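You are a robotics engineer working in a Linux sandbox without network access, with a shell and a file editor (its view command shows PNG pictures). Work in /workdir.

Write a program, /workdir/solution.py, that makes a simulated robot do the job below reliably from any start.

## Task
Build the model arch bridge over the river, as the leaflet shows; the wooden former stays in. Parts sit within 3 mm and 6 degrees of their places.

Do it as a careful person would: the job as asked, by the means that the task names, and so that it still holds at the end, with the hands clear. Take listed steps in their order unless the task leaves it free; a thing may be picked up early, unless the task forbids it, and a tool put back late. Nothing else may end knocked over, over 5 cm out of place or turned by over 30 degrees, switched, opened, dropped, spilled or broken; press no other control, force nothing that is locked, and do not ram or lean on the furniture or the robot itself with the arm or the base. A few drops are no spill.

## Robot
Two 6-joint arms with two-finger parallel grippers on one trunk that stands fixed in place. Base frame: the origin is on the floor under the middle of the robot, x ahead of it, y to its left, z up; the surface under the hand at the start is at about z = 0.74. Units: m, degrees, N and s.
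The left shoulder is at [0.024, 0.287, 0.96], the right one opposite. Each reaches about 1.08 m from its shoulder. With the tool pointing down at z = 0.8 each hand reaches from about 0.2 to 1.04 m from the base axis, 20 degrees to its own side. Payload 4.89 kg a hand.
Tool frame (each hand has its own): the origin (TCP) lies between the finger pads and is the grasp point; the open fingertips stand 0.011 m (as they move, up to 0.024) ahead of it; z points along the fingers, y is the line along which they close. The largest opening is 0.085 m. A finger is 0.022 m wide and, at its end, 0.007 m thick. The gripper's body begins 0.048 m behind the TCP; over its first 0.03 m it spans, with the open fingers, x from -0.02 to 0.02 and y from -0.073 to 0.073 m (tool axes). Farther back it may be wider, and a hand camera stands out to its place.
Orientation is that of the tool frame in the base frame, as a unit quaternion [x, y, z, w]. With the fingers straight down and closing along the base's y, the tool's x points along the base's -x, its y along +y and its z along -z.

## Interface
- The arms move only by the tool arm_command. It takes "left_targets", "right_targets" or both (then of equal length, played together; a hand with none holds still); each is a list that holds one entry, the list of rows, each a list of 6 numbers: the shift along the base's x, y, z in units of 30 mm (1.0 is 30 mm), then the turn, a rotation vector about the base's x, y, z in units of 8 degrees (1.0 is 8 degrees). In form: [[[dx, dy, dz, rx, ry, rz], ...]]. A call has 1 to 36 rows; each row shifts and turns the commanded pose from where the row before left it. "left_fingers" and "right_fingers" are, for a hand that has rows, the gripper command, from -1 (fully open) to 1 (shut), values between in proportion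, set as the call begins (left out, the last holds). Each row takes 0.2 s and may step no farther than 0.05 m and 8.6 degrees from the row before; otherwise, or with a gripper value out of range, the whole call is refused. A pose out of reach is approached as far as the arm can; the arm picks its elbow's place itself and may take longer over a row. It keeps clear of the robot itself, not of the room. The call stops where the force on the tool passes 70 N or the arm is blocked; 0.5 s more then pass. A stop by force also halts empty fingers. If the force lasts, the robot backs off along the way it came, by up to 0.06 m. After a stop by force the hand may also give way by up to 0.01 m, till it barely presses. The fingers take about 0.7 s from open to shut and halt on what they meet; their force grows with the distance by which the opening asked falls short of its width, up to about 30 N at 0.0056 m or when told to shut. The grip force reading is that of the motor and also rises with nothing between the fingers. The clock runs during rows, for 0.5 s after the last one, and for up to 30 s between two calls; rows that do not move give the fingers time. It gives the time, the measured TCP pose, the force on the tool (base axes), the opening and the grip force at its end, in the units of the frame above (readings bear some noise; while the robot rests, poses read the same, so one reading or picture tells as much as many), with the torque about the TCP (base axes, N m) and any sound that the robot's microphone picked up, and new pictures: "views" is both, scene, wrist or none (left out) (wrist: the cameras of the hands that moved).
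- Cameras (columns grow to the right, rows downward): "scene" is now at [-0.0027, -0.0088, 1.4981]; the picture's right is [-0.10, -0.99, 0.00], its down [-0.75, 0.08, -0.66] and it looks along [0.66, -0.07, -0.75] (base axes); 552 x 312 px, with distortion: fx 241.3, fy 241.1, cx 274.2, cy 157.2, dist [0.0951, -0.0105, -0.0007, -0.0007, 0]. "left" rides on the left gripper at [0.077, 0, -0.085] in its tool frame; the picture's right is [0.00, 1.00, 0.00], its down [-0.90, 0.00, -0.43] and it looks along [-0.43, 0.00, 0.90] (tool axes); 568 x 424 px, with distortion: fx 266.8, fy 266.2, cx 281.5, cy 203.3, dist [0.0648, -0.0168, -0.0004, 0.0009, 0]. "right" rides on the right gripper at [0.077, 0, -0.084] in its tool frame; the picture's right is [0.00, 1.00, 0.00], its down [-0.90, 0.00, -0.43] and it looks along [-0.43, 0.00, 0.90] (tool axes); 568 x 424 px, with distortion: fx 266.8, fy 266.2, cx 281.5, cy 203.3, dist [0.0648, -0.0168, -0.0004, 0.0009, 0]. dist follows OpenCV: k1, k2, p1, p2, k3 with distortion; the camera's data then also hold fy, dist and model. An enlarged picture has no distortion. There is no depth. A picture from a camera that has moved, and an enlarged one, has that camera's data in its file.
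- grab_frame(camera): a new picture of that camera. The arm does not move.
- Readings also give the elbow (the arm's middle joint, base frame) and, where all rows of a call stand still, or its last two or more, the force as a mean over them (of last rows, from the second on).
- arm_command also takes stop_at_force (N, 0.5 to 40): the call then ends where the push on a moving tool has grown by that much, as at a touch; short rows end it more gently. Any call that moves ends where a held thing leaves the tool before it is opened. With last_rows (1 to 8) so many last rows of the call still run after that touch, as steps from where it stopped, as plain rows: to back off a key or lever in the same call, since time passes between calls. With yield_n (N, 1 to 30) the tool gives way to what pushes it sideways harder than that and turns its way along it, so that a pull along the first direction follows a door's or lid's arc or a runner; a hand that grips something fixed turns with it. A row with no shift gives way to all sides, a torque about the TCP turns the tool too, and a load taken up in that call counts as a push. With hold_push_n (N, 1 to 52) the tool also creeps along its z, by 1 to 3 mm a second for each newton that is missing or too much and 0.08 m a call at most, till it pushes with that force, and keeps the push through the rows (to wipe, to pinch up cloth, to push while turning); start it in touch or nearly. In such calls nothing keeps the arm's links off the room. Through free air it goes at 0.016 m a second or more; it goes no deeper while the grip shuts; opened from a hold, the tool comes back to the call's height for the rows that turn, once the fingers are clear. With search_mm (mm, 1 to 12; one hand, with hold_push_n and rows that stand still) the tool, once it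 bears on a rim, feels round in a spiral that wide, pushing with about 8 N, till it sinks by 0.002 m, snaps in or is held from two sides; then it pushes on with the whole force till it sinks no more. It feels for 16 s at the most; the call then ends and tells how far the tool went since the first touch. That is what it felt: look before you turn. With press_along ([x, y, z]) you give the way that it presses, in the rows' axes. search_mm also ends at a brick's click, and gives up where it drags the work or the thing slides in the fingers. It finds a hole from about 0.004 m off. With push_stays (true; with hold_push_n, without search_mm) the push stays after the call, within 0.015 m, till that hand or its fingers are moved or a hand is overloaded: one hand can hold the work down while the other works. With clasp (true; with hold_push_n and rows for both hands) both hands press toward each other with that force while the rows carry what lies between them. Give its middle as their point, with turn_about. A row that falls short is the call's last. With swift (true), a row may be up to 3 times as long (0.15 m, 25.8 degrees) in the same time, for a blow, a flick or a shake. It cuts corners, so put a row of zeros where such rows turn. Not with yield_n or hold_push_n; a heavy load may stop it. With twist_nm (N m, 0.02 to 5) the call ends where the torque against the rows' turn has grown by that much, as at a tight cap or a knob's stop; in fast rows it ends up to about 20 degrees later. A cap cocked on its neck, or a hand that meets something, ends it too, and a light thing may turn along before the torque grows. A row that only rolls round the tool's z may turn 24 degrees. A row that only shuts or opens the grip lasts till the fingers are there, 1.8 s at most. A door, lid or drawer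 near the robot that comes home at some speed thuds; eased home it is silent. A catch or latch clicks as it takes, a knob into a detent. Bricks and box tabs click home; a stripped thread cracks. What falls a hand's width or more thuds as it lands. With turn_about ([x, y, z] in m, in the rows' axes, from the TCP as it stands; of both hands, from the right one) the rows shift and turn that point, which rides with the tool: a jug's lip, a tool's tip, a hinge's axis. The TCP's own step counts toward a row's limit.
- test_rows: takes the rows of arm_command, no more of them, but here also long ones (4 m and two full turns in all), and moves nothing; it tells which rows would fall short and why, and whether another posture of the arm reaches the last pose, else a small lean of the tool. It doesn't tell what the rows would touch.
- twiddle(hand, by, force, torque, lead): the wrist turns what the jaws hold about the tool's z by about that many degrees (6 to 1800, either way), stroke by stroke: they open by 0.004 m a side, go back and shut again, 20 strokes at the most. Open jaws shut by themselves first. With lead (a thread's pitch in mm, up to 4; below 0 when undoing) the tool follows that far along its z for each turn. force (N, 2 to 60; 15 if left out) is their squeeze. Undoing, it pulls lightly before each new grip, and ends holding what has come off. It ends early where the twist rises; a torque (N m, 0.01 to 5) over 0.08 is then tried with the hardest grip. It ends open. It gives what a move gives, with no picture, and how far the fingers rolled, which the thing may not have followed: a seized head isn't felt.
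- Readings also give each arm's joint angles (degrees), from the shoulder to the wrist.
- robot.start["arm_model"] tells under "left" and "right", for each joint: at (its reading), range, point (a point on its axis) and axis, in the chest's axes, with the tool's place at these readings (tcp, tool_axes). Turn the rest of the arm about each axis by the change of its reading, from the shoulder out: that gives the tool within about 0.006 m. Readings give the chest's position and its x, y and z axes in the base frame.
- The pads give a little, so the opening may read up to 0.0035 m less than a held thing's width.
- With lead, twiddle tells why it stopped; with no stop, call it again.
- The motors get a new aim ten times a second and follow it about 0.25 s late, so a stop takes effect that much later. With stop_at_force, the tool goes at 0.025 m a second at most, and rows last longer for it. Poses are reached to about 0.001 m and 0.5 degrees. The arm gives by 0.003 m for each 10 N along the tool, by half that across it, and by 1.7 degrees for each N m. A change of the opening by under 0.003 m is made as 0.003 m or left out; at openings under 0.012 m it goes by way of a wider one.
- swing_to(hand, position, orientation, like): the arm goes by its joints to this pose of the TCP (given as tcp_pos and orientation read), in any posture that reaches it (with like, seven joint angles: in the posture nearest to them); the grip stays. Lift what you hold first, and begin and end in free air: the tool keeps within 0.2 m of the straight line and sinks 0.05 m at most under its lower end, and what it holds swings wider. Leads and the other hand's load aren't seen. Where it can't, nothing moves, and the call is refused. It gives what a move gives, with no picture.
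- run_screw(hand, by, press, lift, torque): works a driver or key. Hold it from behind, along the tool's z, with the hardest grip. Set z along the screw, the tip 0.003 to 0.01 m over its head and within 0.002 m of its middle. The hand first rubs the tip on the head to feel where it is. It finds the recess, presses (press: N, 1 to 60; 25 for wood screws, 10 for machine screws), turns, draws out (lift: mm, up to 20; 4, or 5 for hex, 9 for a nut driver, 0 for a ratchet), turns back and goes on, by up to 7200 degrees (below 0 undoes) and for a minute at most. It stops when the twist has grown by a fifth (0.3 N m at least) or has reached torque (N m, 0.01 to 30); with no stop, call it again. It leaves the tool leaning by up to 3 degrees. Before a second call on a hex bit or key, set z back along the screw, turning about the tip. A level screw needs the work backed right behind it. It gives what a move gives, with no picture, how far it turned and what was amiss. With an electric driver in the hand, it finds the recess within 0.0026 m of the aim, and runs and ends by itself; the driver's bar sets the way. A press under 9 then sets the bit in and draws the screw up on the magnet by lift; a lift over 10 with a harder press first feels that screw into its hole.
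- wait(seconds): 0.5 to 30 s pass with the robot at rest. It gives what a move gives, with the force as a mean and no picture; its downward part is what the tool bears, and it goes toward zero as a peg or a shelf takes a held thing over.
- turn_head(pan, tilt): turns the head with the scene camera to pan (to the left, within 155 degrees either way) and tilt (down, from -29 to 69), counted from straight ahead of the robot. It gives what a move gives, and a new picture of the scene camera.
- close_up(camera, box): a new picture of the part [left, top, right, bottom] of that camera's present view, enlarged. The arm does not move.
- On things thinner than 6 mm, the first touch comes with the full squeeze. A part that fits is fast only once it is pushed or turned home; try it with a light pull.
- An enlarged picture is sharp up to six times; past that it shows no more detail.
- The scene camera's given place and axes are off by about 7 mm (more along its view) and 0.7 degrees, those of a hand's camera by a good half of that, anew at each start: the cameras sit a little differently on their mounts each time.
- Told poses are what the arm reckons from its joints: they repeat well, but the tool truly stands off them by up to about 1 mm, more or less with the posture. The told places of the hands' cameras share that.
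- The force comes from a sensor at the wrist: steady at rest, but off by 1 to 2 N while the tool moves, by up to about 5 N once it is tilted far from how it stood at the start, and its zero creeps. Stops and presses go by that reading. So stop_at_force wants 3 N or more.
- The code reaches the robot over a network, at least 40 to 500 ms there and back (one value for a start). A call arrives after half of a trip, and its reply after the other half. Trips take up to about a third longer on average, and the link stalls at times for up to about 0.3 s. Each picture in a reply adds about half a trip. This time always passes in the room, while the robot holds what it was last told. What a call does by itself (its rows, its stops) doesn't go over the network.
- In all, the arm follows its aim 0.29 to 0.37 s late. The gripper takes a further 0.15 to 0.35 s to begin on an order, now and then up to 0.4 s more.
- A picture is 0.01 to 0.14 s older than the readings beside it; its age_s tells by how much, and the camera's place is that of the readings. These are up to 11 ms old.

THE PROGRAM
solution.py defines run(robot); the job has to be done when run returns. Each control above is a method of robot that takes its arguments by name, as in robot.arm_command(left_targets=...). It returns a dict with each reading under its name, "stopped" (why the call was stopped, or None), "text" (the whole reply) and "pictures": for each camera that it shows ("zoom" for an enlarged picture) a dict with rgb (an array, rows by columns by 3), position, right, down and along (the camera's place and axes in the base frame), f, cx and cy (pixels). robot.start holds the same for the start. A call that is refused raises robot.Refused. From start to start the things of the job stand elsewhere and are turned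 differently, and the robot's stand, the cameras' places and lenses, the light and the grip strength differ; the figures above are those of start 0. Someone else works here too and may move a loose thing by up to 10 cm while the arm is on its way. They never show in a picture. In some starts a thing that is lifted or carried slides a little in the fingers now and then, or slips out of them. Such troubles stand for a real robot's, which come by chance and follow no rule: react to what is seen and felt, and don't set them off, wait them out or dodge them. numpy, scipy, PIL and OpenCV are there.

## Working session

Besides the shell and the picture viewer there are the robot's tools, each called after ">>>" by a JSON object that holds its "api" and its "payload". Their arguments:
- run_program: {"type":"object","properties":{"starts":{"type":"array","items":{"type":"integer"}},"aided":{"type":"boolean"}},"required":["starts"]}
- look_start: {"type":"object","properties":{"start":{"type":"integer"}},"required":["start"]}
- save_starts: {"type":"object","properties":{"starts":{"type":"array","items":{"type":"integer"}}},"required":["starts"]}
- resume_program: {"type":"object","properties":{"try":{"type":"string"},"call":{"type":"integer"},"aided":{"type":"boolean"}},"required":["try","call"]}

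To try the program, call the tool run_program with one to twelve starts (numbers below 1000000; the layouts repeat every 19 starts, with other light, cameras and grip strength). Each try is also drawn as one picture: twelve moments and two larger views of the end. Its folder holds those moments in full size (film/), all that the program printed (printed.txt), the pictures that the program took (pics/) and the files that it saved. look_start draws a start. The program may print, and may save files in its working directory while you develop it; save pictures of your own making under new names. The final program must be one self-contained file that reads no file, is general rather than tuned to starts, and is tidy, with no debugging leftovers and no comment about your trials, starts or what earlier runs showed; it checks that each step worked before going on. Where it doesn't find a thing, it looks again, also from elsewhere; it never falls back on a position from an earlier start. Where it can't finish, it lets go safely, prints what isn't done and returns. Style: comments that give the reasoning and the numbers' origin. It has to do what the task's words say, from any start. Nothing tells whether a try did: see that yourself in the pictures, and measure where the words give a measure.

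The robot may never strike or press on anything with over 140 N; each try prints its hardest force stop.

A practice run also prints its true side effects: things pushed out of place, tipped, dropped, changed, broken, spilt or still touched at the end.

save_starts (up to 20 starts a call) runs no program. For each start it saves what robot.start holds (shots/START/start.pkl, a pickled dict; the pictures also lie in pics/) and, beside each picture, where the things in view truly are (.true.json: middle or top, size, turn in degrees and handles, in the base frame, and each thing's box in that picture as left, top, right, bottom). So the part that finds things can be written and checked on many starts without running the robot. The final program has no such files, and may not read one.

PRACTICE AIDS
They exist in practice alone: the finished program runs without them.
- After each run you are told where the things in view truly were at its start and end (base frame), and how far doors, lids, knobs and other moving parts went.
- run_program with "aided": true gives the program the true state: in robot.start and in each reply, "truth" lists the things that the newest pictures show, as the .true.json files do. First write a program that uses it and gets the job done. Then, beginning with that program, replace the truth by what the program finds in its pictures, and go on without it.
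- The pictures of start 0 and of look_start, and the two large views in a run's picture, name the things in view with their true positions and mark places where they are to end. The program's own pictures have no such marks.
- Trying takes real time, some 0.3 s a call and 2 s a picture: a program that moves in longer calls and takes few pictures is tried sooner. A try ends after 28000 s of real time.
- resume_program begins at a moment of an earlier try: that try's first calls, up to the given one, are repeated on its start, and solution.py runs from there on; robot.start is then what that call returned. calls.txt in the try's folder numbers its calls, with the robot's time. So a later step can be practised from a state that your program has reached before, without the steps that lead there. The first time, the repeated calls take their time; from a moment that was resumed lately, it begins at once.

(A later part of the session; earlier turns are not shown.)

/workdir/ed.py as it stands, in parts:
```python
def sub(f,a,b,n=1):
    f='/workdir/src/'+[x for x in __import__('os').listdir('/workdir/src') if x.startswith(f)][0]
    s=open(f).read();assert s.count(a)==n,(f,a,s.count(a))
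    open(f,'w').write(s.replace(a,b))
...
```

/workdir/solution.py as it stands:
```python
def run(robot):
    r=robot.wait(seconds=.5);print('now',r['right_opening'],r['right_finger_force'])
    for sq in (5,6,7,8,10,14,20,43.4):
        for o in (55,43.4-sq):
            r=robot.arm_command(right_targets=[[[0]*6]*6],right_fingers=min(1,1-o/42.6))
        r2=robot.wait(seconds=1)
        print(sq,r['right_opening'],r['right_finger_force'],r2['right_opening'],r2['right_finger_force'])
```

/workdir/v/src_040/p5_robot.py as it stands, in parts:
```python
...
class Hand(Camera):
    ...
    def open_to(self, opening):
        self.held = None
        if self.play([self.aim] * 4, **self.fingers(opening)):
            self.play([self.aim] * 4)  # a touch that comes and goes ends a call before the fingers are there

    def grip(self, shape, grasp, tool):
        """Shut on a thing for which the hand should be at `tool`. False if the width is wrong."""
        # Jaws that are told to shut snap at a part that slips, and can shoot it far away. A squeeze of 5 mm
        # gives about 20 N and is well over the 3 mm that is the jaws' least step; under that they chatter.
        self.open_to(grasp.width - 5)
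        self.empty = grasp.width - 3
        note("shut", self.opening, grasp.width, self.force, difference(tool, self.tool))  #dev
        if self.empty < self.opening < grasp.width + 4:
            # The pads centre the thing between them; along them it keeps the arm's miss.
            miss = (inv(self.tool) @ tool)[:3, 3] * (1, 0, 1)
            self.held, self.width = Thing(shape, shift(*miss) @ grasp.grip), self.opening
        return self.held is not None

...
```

```bash
cd /workdir; cp v/final_035.py solution.py; python3 t46.py 2>&1 | grep -v "^$" | awk '{print}' | cut -c1-130 | grep -E "tree|^040"
```

```text
015:14 tree call+1 row 10 h216 open 0.00 -> ('196 mm', 755, 88)
020:37 tree call+1 row 6 h213 open 0.00 -> ('245 mm', 755, 88)
020:38 tree call+1 row 29 h144 open 0.00 -> ('166 mm', 755, 88)
020:38 tree call+1 row 13 h65 open 0.00 -> ('59 mm', 755, 88)
022:44 tree call+2 row 17 h92 open 27.30 -> ('36 mm', 755, 88)
022:46 tree call+1 row 5 h194 open 29.20 -> ('684 mm', 1061, 17)
022:48 tree call+1 row 5 h157 open 28.10 -> ('312 mm', 861, 0)
023:55 tree call+1 row 35 h155 open 27.60 -> ('81 mm', 769, 88)
024:55 tree call+1 row 23 h88 open 28.10 -> ('68 mm', 755, 88)
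025:58 tree call+1 row 26 h156 open 27.70 -> ('69 mm', 769, 88)
025:59 tree call+1 row 2 h101 open 28.10 -> ('0 mm', 791, '?')
025:59 tree call+1 row 6 h205 open 27.60 -> ('221 mm', 817, 2)
025:59 tree call+1 row 5 h158 open 27.60 -> ('288 mm', 817, 2)
025:60 tree call+1 row 7 h156 open 28.00 -> ('84 mm', 876, 0)
025:61 tree call+1 row 35 h103 open 28.30 -> ('104 mm', 755, 88)
026:66 tree call+1 row 9 h156 open 28.10 -> ('79 mm', 755, 88)
031:83 tree call+1 row 27 h104 open 27.60 -> ('3 mm', 795, 4)
031:83 tree call+1 row 6 h159 open 28.10 -> ('60 mm', 756, 95)
031:83 tree call+1 row 12 h159 open 28.10 -> ('46 mm', 755, 88)
031:83 tree call+1 row 7 h73 open 28.40 -> ('22 mm', 755, 88)
031:83 tree call+1 row 8 h75 open 28.40 -> ('119 mm', 756, 94)
034:89 tree call+1 row 22 h159 open 25.60 -> ('118 mm', 756, 95)
040:103 abutment call+1 row 7 h85 open 38.40 -> ('12 mm', 765, 0)
040:103 arch seg call+1 row 19 h121 open 37.60 -> ('77 mm', 753, 78)
040:103 spandrel call+1 row 5 h101 open 38.80 -> ('19 mm', 763, 0)
040:103 tree call+1 row 16 h216 open 24.40 -> ('89 mm', 755, 88)
040:109 arch seg call+1 row 5 h95 open 38.20 -> ('9 mm', 749, 0)
040:109 spandrel call+1 row 5 h140 open 37.10 -> ('11 mm', 763, 0)
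040:200 former call+1 row 7 h144 open 27.30 -> ('40 mm', 756, 90)
040:200 former call+1 row 6 h114 open 54.90 -> ('7 mm', 756, 90)
040:200 spandrel call+1 row 12 h141 open 37.20 -> ('115 mm', 760, 172)
040:203 former call+1 row 6 h125 open 27.60 -> ('61 mm', 756, 90)
040:204 abutment call+1 row 12 h74 open 38.40 -> ('31 mm', 765, 0)
040:204 former call+1 row 13 h119 open 25.80 -> ('47 mm', 768, 90)
040:204 arch seg call+1 row 15 h175 open 38.00 -> ('46 mm', 753, 78)
040:204 spandrel call+1 row 14 h140 open 38.40 -> ('105 mm', 762, 90)
040:204 deck call+1 row 5 h143 open 50.20 -> ('93 mm', 746, 0)
040:204 tree call+1 row 21 h156 open 24.30 -> ('60 mm', 755, 88)
040:204 tree call+1 row 20 h104 open 24.30 -> ('41 mm', 755, 88)
040:204 tree call+1 row 30 h62 open 24.30 -> ('37 mm', 755, 88)
```

```bash
cd /workdir; python3 - <<'E'
from ed import *
sub('p5','''        # Jaws that are told to shut snap at a part that slips, and can shoot it far away. A squeeze of 5 mm
        # gives about 20 N and is well over the 3 mm that is the jaws' least step; under that they chatter.
        self.open_to(grasp.width - 5)
        self.empty = grasp.width - 3
''','''        # The jaws give their full 30 N from 5.6 mm under the width. Told to shut altogether, they would
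        # follow a tapering part that slips and shoot it away like a pip.
        self.open_to(grasp.width - 8)
        self.empty = grasp.width - 4
''')
E
./build.sh; grep -n "touched\|feel(over" src/p6_job.py; grep -h -B1 -A3 "force on the tool" runs/040_start201/log.txt runs/040_start109/log.txt runs/040_start203/log.txt| cut -c1-200
```

```text
2410 solution.py
563:        touched = hand.feel(over, 2, 6)  # a hard press on a part's edge would flick it away
564:        hand.move(shift(z=CREEP) @ over if touched else over, tolerance=8)
[59 188s 199r] overhead #17
[61 195s 204r] stopped right stopped in row 24 (right hand): the force on the tool changed by as mu [-0.5  0.3 -0.3] [ 445.39 -188.9   810.45] 29.60
[61 195s 204r] seat [-0.59  0.28  0.57 -0.27  0.07  0.01] [-0.4  0.5 -0.4]
[66 202s 208r] confirm #18 0.71 0.99 [-0.08  1.43 -0.05]
[80 230s 226r] stock #19 grey [127.8  112.78 110.17] site [716.89 -29.91 739.86] 4 15
--
[392 1016s 847r] overhead #99
[394 1024s 853r] stopped left stopped in row 25 (left hand): the force on the tool changed by as muc [0.2 0.2 0.9] [676.92 179.65 772.5 ] 8.60
[394 1024s 853r] seat [ 0.22 -0.54  1.48 -0.08 -0.29 -0.12] [-0.3  0.3  1.4]
[399 1030s 857r] confirm #100 0.96 0.99 [ 1.11  0.63 -0.12]
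[399 1030s 864r] move parapet right [676.83 180.63 750.92] 0 6.78 to [875.4  -80.25 835.37] [-0. -0. -1.] [ 0. -0. -1.] 22.50 22.50
--
[412 1076s 892r] overhead #103
[414 1083s 899r] stopped right stopped in row 24 (right hand): the force on the tool changed by as mu [-0.4  1.4  1.4] [ 873.88 -109.75  875.1 ] 8.60
[414 1083s 899r] seat [-0.12  0.41  3.5  -0.26 -0.22 -0.05] [0.2 0.5 1. ]
[417 1084s 901r] guides [ 0.1  -0.23  0.32 -0.13 -0.03 -0.15  0.25] 0.78
[417 1084s 902r] over #104 [ 0.03 -0.27 -1.29  0.4   0.22  0.  ] 0.96
--
[151 474s 390r] overhead #40
[153 484s 397r] stopped left stopped in row 25 (left hand): the force on the tool changed by as muc [ 0.3 -0.8  4.1] [524.49 112.15 793.49] 59.50
[153 484s 397r] seat [ 0.17 -0.06 -0.24  0.14  0.08  0.24] [-0.1 -0.5  1.2]
[158 492s 402r] confirm #41 0.77 0.99 [-0.43 -0.16  0.38]
[158 492s 403r] move former left [523.36 120.46 789.03] 5 10.22 to [805.51 -80.4  750.8 ] [ 0.41  0.   -0.91] [-0.   -0.83 -0.56] 46 46
```

```bash
cd /workdir; cat src/p1_shapes.py
```

```text
"""Build the model arch bridge in the leaflet's order.

The head camera finds the base, the parts and the things round them. The hand
cameras are calibrated on the base and then measure each part on the table, in
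the fingers and in its place. All of this matches solid models to the edges
and colours in enlarged pictures. Grasps and ways are checked against the same
models, and a part is let go only when the arm has felt it at seat height.

Lengths are in mm, angles in degrees, and poses are 4 x 4 matrices.
"""
import functools
import heapq
import itertools
from dataclasses import dataclass, field

import cv2
import numpy as np
from numpy.linalg import inv, norm
from scipy.ndimage import gaussian_filter1d
from scipy.spatial import ConvexHull, KDTree
from scipy.spatial.transform import Rotation

TABLE = 740.0  # the table's height as the task gives it; refined on the base
X, Y, Z = np.eye(3)


# ------------------------------------------------------------------- poses

def pose(position=(0, 0, 0), rotation=np.eye(3)):
    matrix = np.eye(4)
    matrix[:3, :3], matrix[:3, 3] = rotation, position
    return matrix


def shift(x=0.0, y=0.0, z=0.0):
    return pose((x, y, z))


def turn(vector):
    """The turn by a rotation vector in degrees."""
    return pose(rotation=cv2.Rodrigues(np.radians(np.asarray(vector, float)))[0])


def nudge(change):
    """The pose for three shifts and three turns."""
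    return pose(change[:3]) @ turn(change[3:6])


def difference(start, end):
    """The shift and the turn, along the outer axes, from one pose to another."""
    rotation = Rotation.from_matrix(end[:3, :3] @ start[:3, :3].T)
    return np.r_[end[:3, 3] - start[:3, 3], rotation.as_rotvec(degrees=True)]


def apply(matrix, points):
    return np.asarray(points) @ matrix[:3, :3].T + matrix[:3, 3]


def unit(vector):
    return vector / (norm(vector, axis=-1, keepdims=True) + 1e-12)


def angle_between(one, other):
    return np.degrees(np.arccos(np.clip(one @ other, -1, 1)))


def upending(down):
    """The turn that brings the direction `down` to the bottom."""
    return turn(angle_between(down, -Z) * unit(np.cross(down, -Z) + 1e-7 * X))


# ------------------------------------------------------------------ solids

def block(xs, ys, zs):
    return np.array(list(itertools.product(xs, ys, zs)), float)


def prism(profile, width):
    """A profile of (x, z) points, drawn out along y."""
    return np.array([(x, y, z) for x, z in profile for y in (-width / 2, width / 2)])


def mirrored(profile):
    return profile + [(-x, z) for x, z in profile]


def circle(x, y, z, radius, corners=24):
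    angles = np.arange(corners) * 2 * np.pi / corners
    return np.c_[x + radius * np.cos(angles), y + radius * np.sin(angles), np.full(corners, z)]


def lathe(profile):
    """A profile of (radius, z) points, turned about z."""
    return np.vstack([circle(0, 0, z, radius) for radius, z in profile])


def rectangle(xs, ys, z):
    return block(xs, ys, [z])[[0, 1, 3, 2]]


def chamfered(corners, size):
    """A solid with its bottom edges broken."""
    low = corners[:, 2] == 0
    foot = corners[low] - size * np.sign(corners[low])
    return np.vstack([corners[~low], corners[low] + size * Z, foot])


def peg(x, z, length):
    """A square peg of 10 mm that tapers to 6 mm over its last 2 mm."""
    return np.vstack([block((x - 5, x + 5), (-5, 5), (z, z + length - 2)),
                      block((x - 3, x + 3), (-3, 3), [z + length])])


def faces_of(corners):
    """The faces of a convex solid as rows (normal, offset), negative inside."""
    planes = ConvexHull(corners).equations
    return planes[np.unique(planes.round(3), axis=0, return_index=True)[1]]


def outside(solids, points):
    """How far points lie outside the nearest convex solid (too little near corners)."""
    return np.min([(points @ faces[:, :3].T + faces[:, 3]).max(-1) for faces in solids], axis=0)


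def hidden(solids, points, eye):
    """Which points a convex solid screens from the eye; grazing by 0.2 mm doesn't count."""
    screened = np.zeros(len(points), bool)
    for faces in solids:
        height = points @ faces[:, :3].T + faces[:, 3] + 0.2
        rise = (eye - points) @ faces[:, :3].T + 1e-9
        crossing = -height / rise
        screened |= (np.where(rise < 0, crossing, 0).max(1).clip(0)
                     < np.where(rise > 0, crossing, 1).min(1).clip(None, 1))
    return screened


def spaced(start, end, step):
    """Points along a line, half a step clear of its ends."""
    count = max(1, round(norm(end - start) / step))
    return start + (np.arange(count)[:, None] + 0.5) / count * (end - start)


class Shape:
    """A union of convex solids, sampled along its edges and over its faces.

    paint(point, normal) names a spot's material, or None where it has no one
    colour. marks are closed lines on its faces, such as a pocket's rim.
    grips are (closing axis, width, points to grip at), the usual one first.
    alike is the number of turns about z that look the same, 0 for any turn.
    """

    def __init__(self, name, solids, paint, marks=(), grips=(), alike=1):
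        self.name, self.grips, self.alike = name, grips, alike
        self.solids = [faces_of(corners) for corners in solids]
        self.corners = np.vstack(solids)
        self.middle = (self.corners.min(0) + self.corners.max(0)) / 2
        self.radius = norm(self.corners - self.middle, axis=1).max()
        self._sample_edges(solids, marks, step=max(1.2, self.radius / 100))
        self._sample_faces(solids, paint, step=max(3.0, self.radius / 25))
        self.cloud = np.vstack([self.corners, self.edges[::2], self.spots])
        self.core = (self.spots - 3 * self.normals)[outside(self.solids, self.spots - 3 * self.normals) < -2.5]

    def _sample_edges(self, solids, marks, step):
        lines = []
        for corners, faces in zip(solids, self.solids):
            on_face = np.abs(corners @ faces[:, :3].T + faces[:, 3]) < 0.02
            for i, j in itertools.combinations(range(len(faces)), 2):
                ends = corners[on_face[:, i] & on_face[:, j]]
                if len(ends) > 1:
                    order = np.argsort(ends @ np.cross(faces[i, :3], faces[j, :3]))
                    lines.append((ends[order[0]], ends[order[-1]], faces[i, :3], faces[j, :3]))
        for line in marks:
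            normal = unit(np.cross(line[1] - line[0], line[2] - line[1]))
            normal = normal * np.sign(normal @ (line[0] - self.middle))
            lines += [(first, last, normal, normal) for first, last in zip(line, np.roll(line, 1, axis=0))]
        rows = []
        for first, last, left, right in lines:
            # Long edges are sampled more thinly, or they would outvote a thing's ends.
            points = spaced(first, last, step * max(1, norm(last - first) / 30) ** 0.7)
            # Where two solids join flush, one side of their edge has no open face.
            beside = points[:, None] + 0.07 * np.array([left, right]) - 0.02 * np.array([right, left])
            rows += [(point, unit(last - first), left, right)
                     for point in points[outside(self.solids, beside).min(1) > 0.01]]
        self.edges, self.ways, self.left, self.right = np.array(rows).transpose(1, 0, 2)
        # A bend of under 35 degrees shows only where it is part of the outline.
        bend = (self.left * self.right).sum(1)
        self.marked = bend > 0.9999
        self.gentle = (bend > np.cos(np.radians(35))) & ~self.marked

    def _sample_faces(self, solids, paint, step):
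        rows = []
        for corners, faces in zip(solids, self.solids):
            for face in faces:
                rim = corners[np.abs(corners @ face[:3] + face[3]) < 0.02]
                u = unit(np.cross(face[:3], Z if abs(face[2]) < 0.99 else Y))
                v = np.cross(face[:3], u)
                across, up = (spaced(a * (rim @ a).min(), a * (rim @ a).max(), step) for a in (u, v))
                points = (across[:, None] + up).reshape(-1, 3) - face[3] * face[:3]
                points = points[(outside([faces], points) < 0.02)
                                & (outside(self.solids, points + 0.1 * face[:3]) > 0.05)]
                rows += [[point, face[:3]] for point in points]
        self.spots, self.normals = np.array(rows).transpose(1, 0, 2)
        self.materials = [paint(*row) for row in rows]

    def showing(self, sight):
        """Which edge samples face an eye that lies along `sight` from them. Marks blur at under 15 degrees."""
        left, right = ((normals * unit(sight)).sum(-1) > 0.26 * self.marked for normals in (self.left, self.right))
        return np.where(self.gentle, left != right, left | right)


@dataclass(eq=False)
class Thing:
    shape: Shape
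    pose: np.ndarray
    score: float = 0.0

    @property
    def middle(self):
        return apply(self.pose, self.shape.middle)

    @property
    def corners(self):
        return apply(self.pose, self.shape.corners)

    @property
    def cloud(self):
        return apply(self.pose, self.shape.cloud)


def apart(one, other):
    """How far the worst corner of a thing lies from any corner of another of its shape."""
    if one.shape.alike == 0:
        ends = one.shape.middle * [[0], [2]]
        return norm(apply(one.pose, ends) - apply(other.pose, ends), axis=1).max()
    return norm(one.corners[:, None] - other.corners, axis=2).min(1).max()


def overlap(one, other, depth=3):
    """Whether two things would reach deeper into each other than the errors of seeing explain."""
    if norm(one.middle - other.middle) > one.shape.radius + other.shape.radius:
        return False
    return any(outside(a.shape.solids, apply(inv(a.pose) @ b.pose, b.shape.core)).min(initial=1) < 3 - depth
               for a, b in ((one, other), (other, one)))


def touching(one, other):
    """Whether two things touch, give or take the errors of seeing."""
    return outside(one.shape.solids, apply(inv(one.pose), other.cloud)).min() < 6


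def screened(points, eye, things):
    """Which of the points the things hide from an eye."""
    covered, ray = np.zeros(len(points), bool), unit(points.mean(0) - eye)
    spread = norm(np.cross(points - eye, ray), axis=1).max()
    for thing in things:
        if norm(np.cross(thing.middle - eye, ray)) < spread + thing.shape.radius:
            back = inv(thing.pose)
            covered[~covered] = hidden(thing.shape.solids, apply(back, points[~covered]), apply(back, eye))
    return covered


@functools.lru_cache(None)
def rests(shape):
    """The poses in which a shape can lie on a level top, the upright one first."""
    poses = [np.eye(4)]
    for *down, offset in faces_of(shape.corners):
        if down[2] < -0.999 or not (shape.alike or 0 < np.arctan2(down[1], down[0]) < 0.2):
            continue
        rest = upending(np.array(down))
        weight = apply(rest, shape.core.mean(0))
        rest = shift(-weight[0], -weight[1], -offset) @ rest
        corners = apply(rest, shape.corners)
        margin = -ConvexHull(corners[corners[:, 2] < 0.05, :2]).equations[:, 2].max()
        # What tips over at under 5 degrees doesn't stay so after a fall.
        if margin > np.tan(np.radians(5)) * (weight[2] - offset):
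            poses.append(rest)
    return poses


def rest_of(thing):
    """The number of the rest that is nearest to the way a thing lies."""
    up = thing.pose[2, :3]
    if not thing.shape.alike:
        up = np.array([-norm(up[:2]), 0, up[2]])
    return int(np.argmax([rest[2, :3] @ up for rest in rests(thing.shape)]))


def settled(thing, floor):
    """The thing as it comes to lie, in its nearest rest, on a level top at that height."""
    place = thing.pose
    if thing.shape.alike or not rest_of(thing):
        down = -place[:3, :3] @ rests(thing.shape)[rest_of(thing)][2, :3]
        place = pose(thing.middle) @ upending(down) @ shift(*-thing.middle) @ place
    return Thing(thing.shape, shift(z=floor - apply(place, thing.shape.corners)[:, 2].min()) @ place)


# ----------------------------------------------------------------- the kit
# All sizes were measured on the kit with the hand cameras, to about 0.3 mm.
# A part's x runs along the bridge (outward for abutment and spandrel), its y
# across it, and z up from its bottom. The base's y points away from the trees.

def masonry(point, normal):
    """Brick on the sides and the outer end, plain stone elsewhere."""
    wall = abs(normal[1]) > 0.9 and abs(point[1]) > 20 or normal[0] > 0.9 and point[0] > 29
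    return "brick" if wall and point[2] > 4 else "stone"


def voussoir(name, depth, paint):
    """One of the five wedges of the arch, lying on its inner face."""
    return Shape(name, [prism(mirrored([(11.8, 0), (15.6, 17.8)]), depth)], paint, alike=2,
                 grips=[(Y, depth, [(0, 0, 14)]),
                        (Z, 17.8, [(0, y, 8.9) for y in (0, -12, 12)]),
                        (X, 31.2, [(0, y, 15) for y in (0, -12, 12)])])


BASE = Shape(
    "base", [block((-122, 122), (-72, 48), (0, 13.5))],
    lambda p, n: "river" if abs(p[0]) < 42.2 and abs(p[1]) > 18 and n[2] > 0.9 else "grass",
    marks=[rectangle((-44.7, 44.7), (-16.7, 16.7), 13.5),
           rectangle((-42.2, 42.2), (-72, 48), 13.5)]
    + [rectangle((49.2 * side, 110.6 * side), (-22.7, 22.7), 13.5) for side in (-1, 1)]
    + [circle(92 * side, -54, 13.5, 4.75, 12) for side in (-1, 1)])
ABUTMENT = Shape(
    "abutment",
    [chamfered(prism([(-30.2, 0), (30.2, 0), (30.2, 44), (-14.4, 44), (-30.2, 35)], 43.8), 1.3),
     peg(12, 44, 7)], masonry,
    grips=[(Y, 43.6, [(0, 0, 29), (12, 0, 29), (-12, 0, 29), (0, 0, 20)]),
           (X, 60.4, [(0, y, 27) for y in (0, -10, 10)]),
           (Z, 44, [(-5, y, 22) for y in (0, -10, 10)])])
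FORMER = Shape(
    "former",
    [chamfered(prism(mirrored([(44, 0), (44, 8.5)]), 32), 1.3),
     prism(mirrored([(44, 8.5), (49.4, 32.3), (33.6, 49.9), (11.9, 59.6)]), 32)],
    lambda p, n: "wood" if abs(n[1]) < 0.9 or p[2] > 51 or p[2] < 7 else None, alike=2,
    grips=[(Y, 32, [(0, 0, 47), (-20, 0, 45), (20, 0, 45), (0, 0, 30)]),
           (Z, 59.6, [(0, y, 29.8) for y in (0, -6, 6)])])
SEGMENT = voussoir("arch segment", 43.2, lambda p, n: "tile" if n[2] > 0.9 or abs(n[1]) > 0.9 else "stone")
KEYSTONE = voussoir("keystone", 46.1, lambda p, n: "cream")
WEDGES = SEGMENT, KEYSTONE
SPANDREL = Shape(
    "spandrel",
    [prism([(-1.8, 0), (42, 0), (42, 36.5), (-23.2, 36.5), (-23.2, 23.9)], 43.4),
     prism([(-23.2, 23.9), (-23.2, 36.5), (-42, 36.5), (-42, 32.3)], 43.4),
     peg(24, 36.5, 9)], masonry,
    grips=[(Y, 43.4, [(10, 0, 24), (26, 0, 24), (-6, 0, 27), (14, 0, 16)]),
           (Z, 36.5, [(6, y, 18.25) for y in (0, -10, 10)])])
DECK = Shape(
    "deck", [block((-112, 112), (-27.5, 27.5), (0, 11.7))], lambda p, n: "road", alike=2,
    marks=[rectangle((-100.7, 100.7), (15.4 * side, 24.6 * side), 11.7) for side in (-1, 1)]
    + [rectangle((86 * side, 98 * side), (-6, 6), z) for side in (-1, 1) for z in (0, 11.7)],
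    grips=[(Y, 55, [(x, 0, 11.7) for x in (0, -30, 30, -60, 60, -90, 90)]),
           (Z, 11.7, [(x, y, 5.85) for x in (0, -60, 60) for y in (-22, 22)])])
PARAPET = Shape(
    "parapet", [chamfered(block((-100, 100), (-4.25, 4.25), (0, 21.7)), 1)],
    lambda p, n: "brick" if abs(n[1]) > 0.9 and 5 < p[2] < 19.2 else "stone", alike=2,
    marks=[rectangle((-100, 100), (5, 19.2), y)[:, (0, 2, 1)] for y in (-4.25, 4.25)],
    grips=[(Y, 8.5, [(x, 0, 19) for x in (0, -30, 30, -60, 60, -85, 85)]),
           (Z, 22, [(x, 0, 11) for x in (0, -60, 60)])])
TREE = Shape(
    "tree", [lathe([(3.1, 0), (4.2, 1), (4.2, 33)]),
             lathe([(4.2, 33), (13.9, 37.7), (14.9, 62), (10.1, 83.6), (2, 102)])],
    lambda p, n: "bark" if p[2] < 33 else "leaf", alike=0,
    grips=[(Y, 29.8, [(0, 0, 59)]), (Y, 8.4, [(0, 0, 19), (0, 0, 10)])])

# Things that have to stay untouched, measured with the head camera to about 2 mm:
# the trees' stand, the next kit's rack of walls, and the leaflet, which leans back.
STAND = Shape("tree stand", [block((-48, 48), (-16, 16), (0, 13.5))], lambda p, n: "wood",
              marks=[circle(x, 0, 13.5, 4.75, 12) for x in (-30, 30)], alike=2)
RACK = Shape(
    "rack", [block((-86.5, 86.5), (-82, 82), (0, 12))]
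    + [prism(mirrored([(35.5, 12), (35.5, 66), (8, 96)]), 6) + (42.5, y, 0) for y in (-70, 0, 70)]
    + [block((-77, -17), (y - 3, y + 3), (12, 64)) for y in (-70, -23, 23, 70)],
    lambda p, n: "wood" if p[2] <= 12 else "brick" if p[1] < 10 and p[0] > 0 and n[1] > 0.9 else None)
LEAN = turn(X * 30)
LEAFLET = Shape(
    "leaflet", [apply(LEAN, block((-211.5, 211.5), (-3, 0), (0, 305)))],
    lambda p, n: None if n[1] < 0.5 or p[2] > 235 else "white" if min(p[0] % 101, -p[0] % 101) < 5
    else "print" if abs(abs(p[0]) % 101 - 50) < 25 and abs(p[2] % 76.5 - 38) < 9 else None)


def over_base(points, margin):
    """Which points in the base's frame lie over it, with that much added all round."""
    return outside(BASE.solids, points * (1, 1, 0) + BASE.middle * Z) < margin


def arch(angle):
    """A wedge's seat: its inner face lies 56.5 mm from the arch's centre."""
    return shift(z=13.6) @ turn(Y * angle) @ shift(z=56.5)


def either_end(x, z):
    return [shift(x, 0, z), shift(-x, 0, z) @ turn(Z * 180)]


# The leaflet's steps: a part's shape and its seats in the base's frame.
STEPS = [(ABUTMENT, either_end(80, 8)),
         (FORMER, [shift(z=10)]),
         (SEGMENT, [arch(48), arch(-48)]),
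         (SEGMENT, [arch(24), arch(-24)]),
         (KEYSTONE, [arch(0)]),
         (SPANDREL, either_end(68, 52)),
         (DECK, [shift(z=88.4)]),
         (PARAPET, [shift(0, -20, 95.3), shift(0, 20, 95.3)]),
         (TREE, [shift(92, -54, 4), shift(-92, -54, 4)])]
```

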